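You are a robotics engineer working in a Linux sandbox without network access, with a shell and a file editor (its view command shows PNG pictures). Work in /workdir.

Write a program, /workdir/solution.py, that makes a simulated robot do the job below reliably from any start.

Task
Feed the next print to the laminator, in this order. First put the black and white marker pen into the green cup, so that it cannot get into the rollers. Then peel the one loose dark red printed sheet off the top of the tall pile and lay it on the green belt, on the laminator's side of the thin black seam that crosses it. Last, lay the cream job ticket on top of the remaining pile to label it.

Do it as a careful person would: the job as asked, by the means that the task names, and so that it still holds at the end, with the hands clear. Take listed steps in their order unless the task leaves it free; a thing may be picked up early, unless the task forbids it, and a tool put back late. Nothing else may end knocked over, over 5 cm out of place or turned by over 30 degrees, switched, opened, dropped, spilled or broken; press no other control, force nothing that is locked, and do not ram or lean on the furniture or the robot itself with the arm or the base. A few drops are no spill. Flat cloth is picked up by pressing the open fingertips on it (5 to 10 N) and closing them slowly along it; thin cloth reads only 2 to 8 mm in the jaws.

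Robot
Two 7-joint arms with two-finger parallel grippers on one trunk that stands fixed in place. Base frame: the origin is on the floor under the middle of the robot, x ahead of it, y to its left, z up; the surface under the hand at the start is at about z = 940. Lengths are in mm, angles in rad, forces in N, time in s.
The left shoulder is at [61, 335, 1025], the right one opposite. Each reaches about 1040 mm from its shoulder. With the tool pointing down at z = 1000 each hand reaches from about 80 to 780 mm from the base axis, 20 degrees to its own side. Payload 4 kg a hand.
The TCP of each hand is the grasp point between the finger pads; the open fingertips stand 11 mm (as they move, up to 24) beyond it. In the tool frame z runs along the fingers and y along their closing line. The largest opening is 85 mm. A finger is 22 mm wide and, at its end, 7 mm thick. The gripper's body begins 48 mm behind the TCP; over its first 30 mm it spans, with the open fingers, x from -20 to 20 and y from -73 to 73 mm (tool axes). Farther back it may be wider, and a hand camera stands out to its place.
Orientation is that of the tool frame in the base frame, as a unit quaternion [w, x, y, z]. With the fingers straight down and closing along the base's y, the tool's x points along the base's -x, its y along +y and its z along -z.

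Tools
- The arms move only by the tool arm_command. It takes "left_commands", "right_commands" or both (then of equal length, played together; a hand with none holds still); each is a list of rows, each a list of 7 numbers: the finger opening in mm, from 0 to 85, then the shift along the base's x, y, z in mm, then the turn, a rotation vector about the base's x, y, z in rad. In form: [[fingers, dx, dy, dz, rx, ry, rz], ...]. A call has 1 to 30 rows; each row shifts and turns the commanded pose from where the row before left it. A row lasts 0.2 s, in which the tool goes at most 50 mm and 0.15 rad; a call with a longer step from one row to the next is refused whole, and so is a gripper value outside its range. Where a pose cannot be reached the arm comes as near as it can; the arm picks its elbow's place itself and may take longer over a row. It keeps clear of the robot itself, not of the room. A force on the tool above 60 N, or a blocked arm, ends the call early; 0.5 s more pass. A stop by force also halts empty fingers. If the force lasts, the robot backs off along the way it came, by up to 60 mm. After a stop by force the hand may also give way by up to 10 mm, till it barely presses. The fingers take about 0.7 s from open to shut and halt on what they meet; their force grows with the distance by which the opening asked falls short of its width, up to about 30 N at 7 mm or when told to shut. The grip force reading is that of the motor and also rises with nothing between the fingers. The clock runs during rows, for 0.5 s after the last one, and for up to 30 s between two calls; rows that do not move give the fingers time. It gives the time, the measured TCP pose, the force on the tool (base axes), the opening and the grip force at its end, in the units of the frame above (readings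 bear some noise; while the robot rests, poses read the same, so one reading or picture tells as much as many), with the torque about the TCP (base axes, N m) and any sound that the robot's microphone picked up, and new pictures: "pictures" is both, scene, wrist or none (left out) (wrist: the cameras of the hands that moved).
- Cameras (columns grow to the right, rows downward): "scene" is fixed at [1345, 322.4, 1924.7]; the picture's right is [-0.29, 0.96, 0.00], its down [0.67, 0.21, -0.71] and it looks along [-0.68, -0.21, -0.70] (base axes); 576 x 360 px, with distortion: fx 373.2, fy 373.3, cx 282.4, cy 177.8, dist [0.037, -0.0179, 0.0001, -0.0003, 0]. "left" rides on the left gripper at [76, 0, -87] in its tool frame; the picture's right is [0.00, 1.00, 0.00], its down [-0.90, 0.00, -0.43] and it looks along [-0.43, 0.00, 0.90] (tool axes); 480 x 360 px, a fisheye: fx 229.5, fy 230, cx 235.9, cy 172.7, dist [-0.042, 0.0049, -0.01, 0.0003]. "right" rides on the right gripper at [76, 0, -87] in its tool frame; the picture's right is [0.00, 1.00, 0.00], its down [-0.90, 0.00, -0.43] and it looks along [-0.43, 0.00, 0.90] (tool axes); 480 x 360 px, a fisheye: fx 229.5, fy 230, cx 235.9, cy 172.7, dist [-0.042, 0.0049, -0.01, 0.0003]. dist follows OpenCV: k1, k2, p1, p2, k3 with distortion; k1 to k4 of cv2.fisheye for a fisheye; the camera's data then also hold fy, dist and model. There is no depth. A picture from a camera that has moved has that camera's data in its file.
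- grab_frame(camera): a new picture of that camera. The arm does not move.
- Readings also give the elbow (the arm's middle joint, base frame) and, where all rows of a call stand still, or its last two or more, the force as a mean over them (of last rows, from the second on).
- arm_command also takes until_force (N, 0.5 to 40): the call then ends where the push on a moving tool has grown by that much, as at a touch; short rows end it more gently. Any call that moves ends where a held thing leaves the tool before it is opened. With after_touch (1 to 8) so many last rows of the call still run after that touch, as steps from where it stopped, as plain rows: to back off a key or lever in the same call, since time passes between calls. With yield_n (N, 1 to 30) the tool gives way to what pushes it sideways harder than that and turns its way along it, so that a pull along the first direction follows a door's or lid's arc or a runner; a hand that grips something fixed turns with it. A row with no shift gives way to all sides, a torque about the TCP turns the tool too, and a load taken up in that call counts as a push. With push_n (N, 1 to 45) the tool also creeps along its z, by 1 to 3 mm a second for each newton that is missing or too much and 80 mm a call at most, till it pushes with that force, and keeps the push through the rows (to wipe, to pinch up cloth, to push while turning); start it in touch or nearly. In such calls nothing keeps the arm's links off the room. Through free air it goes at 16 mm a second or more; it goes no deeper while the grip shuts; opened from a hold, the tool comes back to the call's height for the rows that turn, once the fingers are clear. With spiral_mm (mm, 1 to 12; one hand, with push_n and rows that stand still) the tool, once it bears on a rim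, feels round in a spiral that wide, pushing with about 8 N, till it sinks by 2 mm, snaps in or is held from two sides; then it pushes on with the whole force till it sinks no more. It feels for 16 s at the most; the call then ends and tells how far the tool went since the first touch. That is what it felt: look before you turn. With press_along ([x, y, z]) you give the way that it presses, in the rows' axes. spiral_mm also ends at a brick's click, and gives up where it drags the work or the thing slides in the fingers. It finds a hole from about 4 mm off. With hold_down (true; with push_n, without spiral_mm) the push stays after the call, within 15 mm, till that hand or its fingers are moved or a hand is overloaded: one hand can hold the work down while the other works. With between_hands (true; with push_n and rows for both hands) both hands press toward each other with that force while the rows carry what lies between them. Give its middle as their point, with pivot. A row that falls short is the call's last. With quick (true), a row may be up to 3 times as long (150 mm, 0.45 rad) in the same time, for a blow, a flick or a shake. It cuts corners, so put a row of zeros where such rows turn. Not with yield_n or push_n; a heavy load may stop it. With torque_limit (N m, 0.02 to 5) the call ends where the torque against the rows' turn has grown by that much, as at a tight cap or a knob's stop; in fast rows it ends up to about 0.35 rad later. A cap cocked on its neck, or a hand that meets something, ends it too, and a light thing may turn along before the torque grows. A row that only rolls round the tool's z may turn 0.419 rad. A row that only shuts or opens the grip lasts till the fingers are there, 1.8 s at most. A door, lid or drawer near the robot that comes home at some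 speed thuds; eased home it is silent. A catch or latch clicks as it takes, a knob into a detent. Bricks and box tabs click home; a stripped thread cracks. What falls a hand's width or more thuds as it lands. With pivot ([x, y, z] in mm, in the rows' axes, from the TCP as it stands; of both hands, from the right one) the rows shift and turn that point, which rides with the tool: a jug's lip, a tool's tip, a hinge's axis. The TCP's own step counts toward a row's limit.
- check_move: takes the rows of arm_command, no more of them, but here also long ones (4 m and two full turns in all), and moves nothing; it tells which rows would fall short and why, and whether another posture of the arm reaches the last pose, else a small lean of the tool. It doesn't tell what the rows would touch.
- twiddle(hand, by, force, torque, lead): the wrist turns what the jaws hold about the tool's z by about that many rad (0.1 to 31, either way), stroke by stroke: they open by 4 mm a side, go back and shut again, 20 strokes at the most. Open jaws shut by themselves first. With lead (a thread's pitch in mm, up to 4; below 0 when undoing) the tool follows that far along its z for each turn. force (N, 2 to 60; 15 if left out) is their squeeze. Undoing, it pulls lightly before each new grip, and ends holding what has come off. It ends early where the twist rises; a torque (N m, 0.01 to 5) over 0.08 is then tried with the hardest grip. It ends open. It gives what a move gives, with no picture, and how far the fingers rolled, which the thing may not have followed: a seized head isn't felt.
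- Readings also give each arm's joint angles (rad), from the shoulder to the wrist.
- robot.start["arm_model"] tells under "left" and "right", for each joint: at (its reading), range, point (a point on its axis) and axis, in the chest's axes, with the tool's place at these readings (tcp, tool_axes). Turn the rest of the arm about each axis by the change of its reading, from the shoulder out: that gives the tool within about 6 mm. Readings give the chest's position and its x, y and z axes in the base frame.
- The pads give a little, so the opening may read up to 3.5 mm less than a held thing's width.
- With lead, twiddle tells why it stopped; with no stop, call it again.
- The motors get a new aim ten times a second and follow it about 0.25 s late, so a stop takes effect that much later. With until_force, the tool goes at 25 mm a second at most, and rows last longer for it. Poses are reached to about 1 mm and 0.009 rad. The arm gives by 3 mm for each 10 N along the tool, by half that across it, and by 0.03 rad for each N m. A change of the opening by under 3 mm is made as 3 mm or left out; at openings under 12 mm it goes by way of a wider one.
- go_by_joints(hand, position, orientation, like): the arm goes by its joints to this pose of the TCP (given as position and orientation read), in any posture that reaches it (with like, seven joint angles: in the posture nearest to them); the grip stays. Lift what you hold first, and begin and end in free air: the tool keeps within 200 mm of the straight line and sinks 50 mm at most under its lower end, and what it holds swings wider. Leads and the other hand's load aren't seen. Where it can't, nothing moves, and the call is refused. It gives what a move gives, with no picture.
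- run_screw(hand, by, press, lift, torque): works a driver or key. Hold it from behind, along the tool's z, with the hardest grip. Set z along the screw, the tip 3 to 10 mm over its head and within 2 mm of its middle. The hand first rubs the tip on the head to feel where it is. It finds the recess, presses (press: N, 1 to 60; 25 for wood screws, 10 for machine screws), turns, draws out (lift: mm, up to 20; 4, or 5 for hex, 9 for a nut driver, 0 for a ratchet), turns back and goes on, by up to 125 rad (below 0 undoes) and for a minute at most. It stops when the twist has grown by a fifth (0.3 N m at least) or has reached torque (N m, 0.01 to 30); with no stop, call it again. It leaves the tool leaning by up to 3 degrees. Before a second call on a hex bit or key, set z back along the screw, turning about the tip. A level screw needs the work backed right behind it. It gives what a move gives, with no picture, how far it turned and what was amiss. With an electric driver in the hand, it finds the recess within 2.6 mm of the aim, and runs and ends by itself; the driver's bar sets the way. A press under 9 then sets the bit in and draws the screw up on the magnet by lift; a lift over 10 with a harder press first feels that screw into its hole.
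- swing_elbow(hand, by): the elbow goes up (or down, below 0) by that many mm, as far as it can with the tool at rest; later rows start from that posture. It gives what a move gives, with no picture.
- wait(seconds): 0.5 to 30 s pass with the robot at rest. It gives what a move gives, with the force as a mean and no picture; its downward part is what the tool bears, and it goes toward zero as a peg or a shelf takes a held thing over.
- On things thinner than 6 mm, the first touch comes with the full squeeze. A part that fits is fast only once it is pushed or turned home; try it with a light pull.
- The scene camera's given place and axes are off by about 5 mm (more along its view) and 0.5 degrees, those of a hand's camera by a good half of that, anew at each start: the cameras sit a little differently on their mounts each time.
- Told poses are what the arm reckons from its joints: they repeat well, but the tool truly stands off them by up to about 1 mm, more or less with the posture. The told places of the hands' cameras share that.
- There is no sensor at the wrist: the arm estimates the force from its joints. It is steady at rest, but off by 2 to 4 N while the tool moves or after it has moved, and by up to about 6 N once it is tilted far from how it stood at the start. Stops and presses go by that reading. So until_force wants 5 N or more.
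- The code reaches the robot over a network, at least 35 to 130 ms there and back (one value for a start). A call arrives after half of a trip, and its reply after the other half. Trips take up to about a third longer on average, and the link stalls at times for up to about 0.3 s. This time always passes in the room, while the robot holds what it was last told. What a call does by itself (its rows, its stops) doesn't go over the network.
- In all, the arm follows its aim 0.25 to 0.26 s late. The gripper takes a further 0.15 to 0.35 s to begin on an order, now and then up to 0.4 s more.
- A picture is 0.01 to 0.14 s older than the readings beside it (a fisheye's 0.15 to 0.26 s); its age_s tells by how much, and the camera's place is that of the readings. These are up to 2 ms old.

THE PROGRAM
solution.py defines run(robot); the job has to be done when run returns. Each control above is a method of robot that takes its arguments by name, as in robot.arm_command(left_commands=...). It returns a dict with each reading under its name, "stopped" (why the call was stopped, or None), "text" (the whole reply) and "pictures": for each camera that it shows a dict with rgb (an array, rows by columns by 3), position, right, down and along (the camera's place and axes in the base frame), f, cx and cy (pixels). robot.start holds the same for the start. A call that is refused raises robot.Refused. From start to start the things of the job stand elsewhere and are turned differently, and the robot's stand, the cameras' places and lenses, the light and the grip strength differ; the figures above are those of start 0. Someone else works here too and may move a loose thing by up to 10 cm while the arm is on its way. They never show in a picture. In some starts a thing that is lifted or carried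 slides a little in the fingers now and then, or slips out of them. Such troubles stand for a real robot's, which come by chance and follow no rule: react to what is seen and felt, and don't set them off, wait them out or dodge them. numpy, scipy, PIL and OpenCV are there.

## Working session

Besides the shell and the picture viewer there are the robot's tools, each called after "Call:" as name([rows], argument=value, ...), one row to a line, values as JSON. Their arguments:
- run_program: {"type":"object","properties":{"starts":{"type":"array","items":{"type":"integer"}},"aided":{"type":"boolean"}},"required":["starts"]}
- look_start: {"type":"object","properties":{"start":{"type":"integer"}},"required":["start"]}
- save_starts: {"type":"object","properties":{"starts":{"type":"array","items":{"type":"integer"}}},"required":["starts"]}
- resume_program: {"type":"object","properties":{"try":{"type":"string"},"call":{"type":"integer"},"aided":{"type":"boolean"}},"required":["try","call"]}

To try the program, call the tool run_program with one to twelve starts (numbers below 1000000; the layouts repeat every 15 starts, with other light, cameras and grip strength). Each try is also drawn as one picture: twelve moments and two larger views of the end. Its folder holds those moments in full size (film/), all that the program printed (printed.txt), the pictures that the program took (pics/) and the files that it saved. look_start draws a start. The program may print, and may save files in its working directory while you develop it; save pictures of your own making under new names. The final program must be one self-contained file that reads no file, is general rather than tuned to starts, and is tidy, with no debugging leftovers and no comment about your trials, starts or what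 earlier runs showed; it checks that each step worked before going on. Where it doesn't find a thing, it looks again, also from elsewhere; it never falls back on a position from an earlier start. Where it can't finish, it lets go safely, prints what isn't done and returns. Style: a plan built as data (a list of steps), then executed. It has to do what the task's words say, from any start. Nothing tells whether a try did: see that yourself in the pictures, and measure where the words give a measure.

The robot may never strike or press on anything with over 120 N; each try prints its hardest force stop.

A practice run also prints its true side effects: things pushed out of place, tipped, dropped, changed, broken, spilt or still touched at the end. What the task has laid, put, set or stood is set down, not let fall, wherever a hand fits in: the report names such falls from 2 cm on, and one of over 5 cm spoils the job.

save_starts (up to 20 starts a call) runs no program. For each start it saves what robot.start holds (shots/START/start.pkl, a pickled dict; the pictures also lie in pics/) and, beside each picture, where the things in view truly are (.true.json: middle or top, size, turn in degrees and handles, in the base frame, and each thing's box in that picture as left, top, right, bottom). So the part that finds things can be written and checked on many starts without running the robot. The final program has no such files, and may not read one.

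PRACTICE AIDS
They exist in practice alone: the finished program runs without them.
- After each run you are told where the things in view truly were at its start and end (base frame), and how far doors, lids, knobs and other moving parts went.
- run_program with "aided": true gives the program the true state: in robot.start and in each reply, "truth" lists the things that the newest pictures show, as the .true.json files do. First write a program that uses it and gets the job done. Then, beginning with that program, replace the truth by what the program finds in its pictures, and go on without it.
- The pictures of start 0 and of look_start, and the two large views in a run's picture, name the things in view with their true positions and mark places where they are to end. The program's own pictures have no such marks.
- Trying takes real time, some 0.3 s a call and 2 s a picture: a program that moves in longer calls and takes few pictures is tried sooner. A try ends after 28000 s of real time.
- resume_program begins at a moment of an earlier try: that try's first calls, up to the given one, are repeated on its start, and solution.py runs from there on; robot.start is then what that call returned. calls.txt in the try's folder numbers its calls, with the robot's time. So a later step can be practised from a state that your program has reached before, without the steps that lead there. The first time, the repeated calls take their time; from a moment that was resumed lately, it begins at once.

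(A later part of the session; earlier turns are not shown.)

View /tmp/ends_019.png

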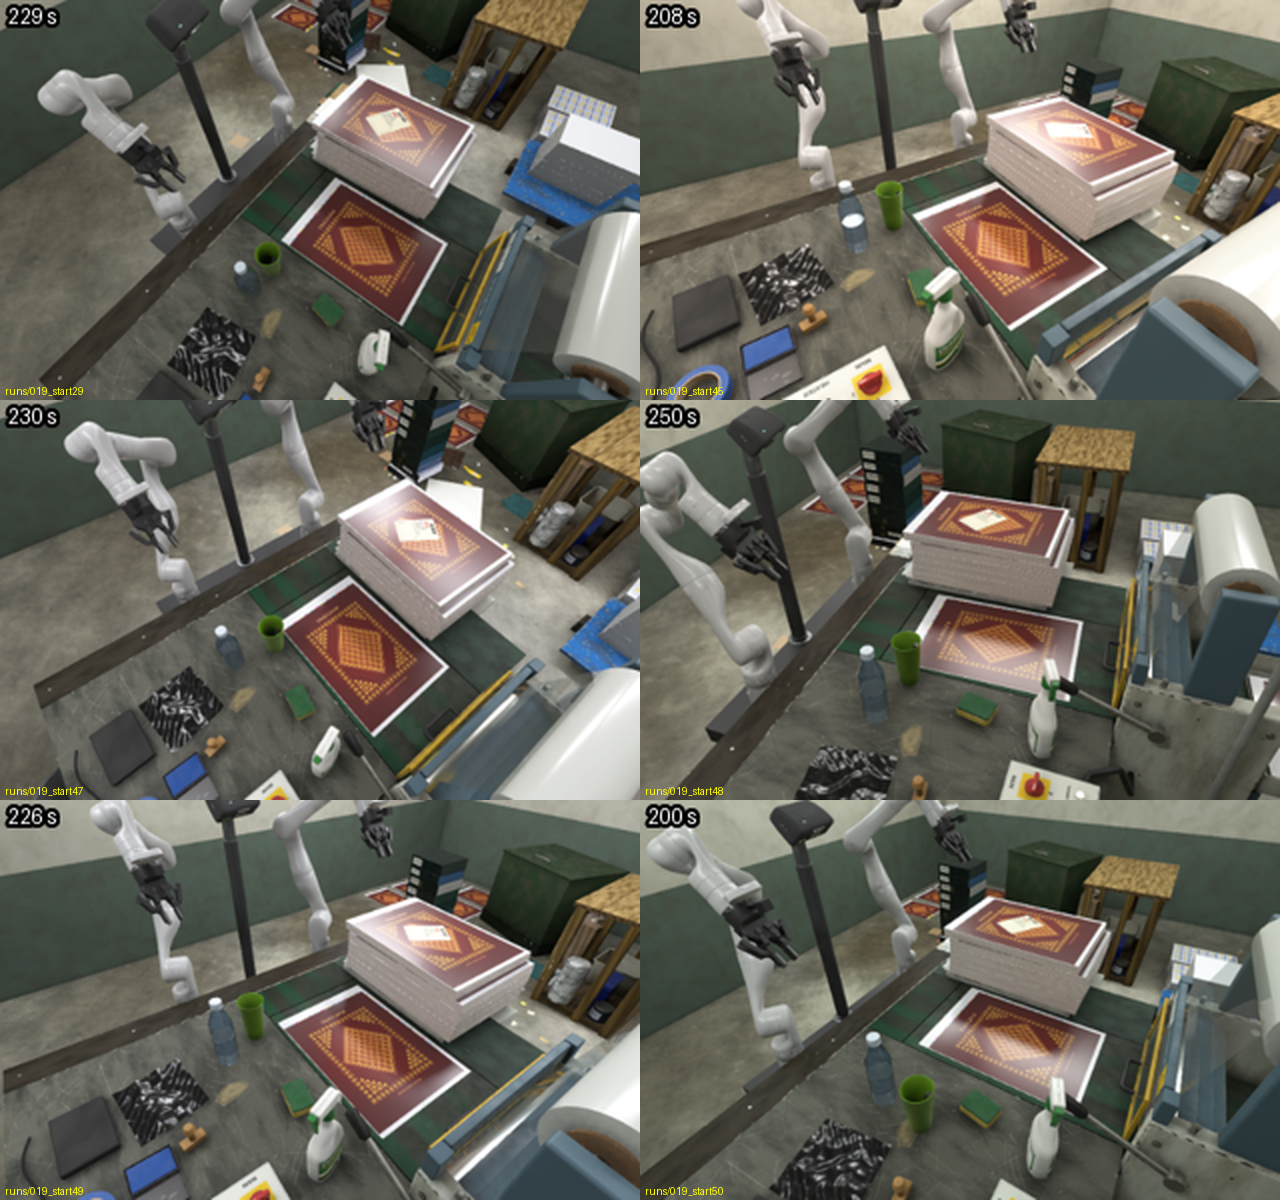

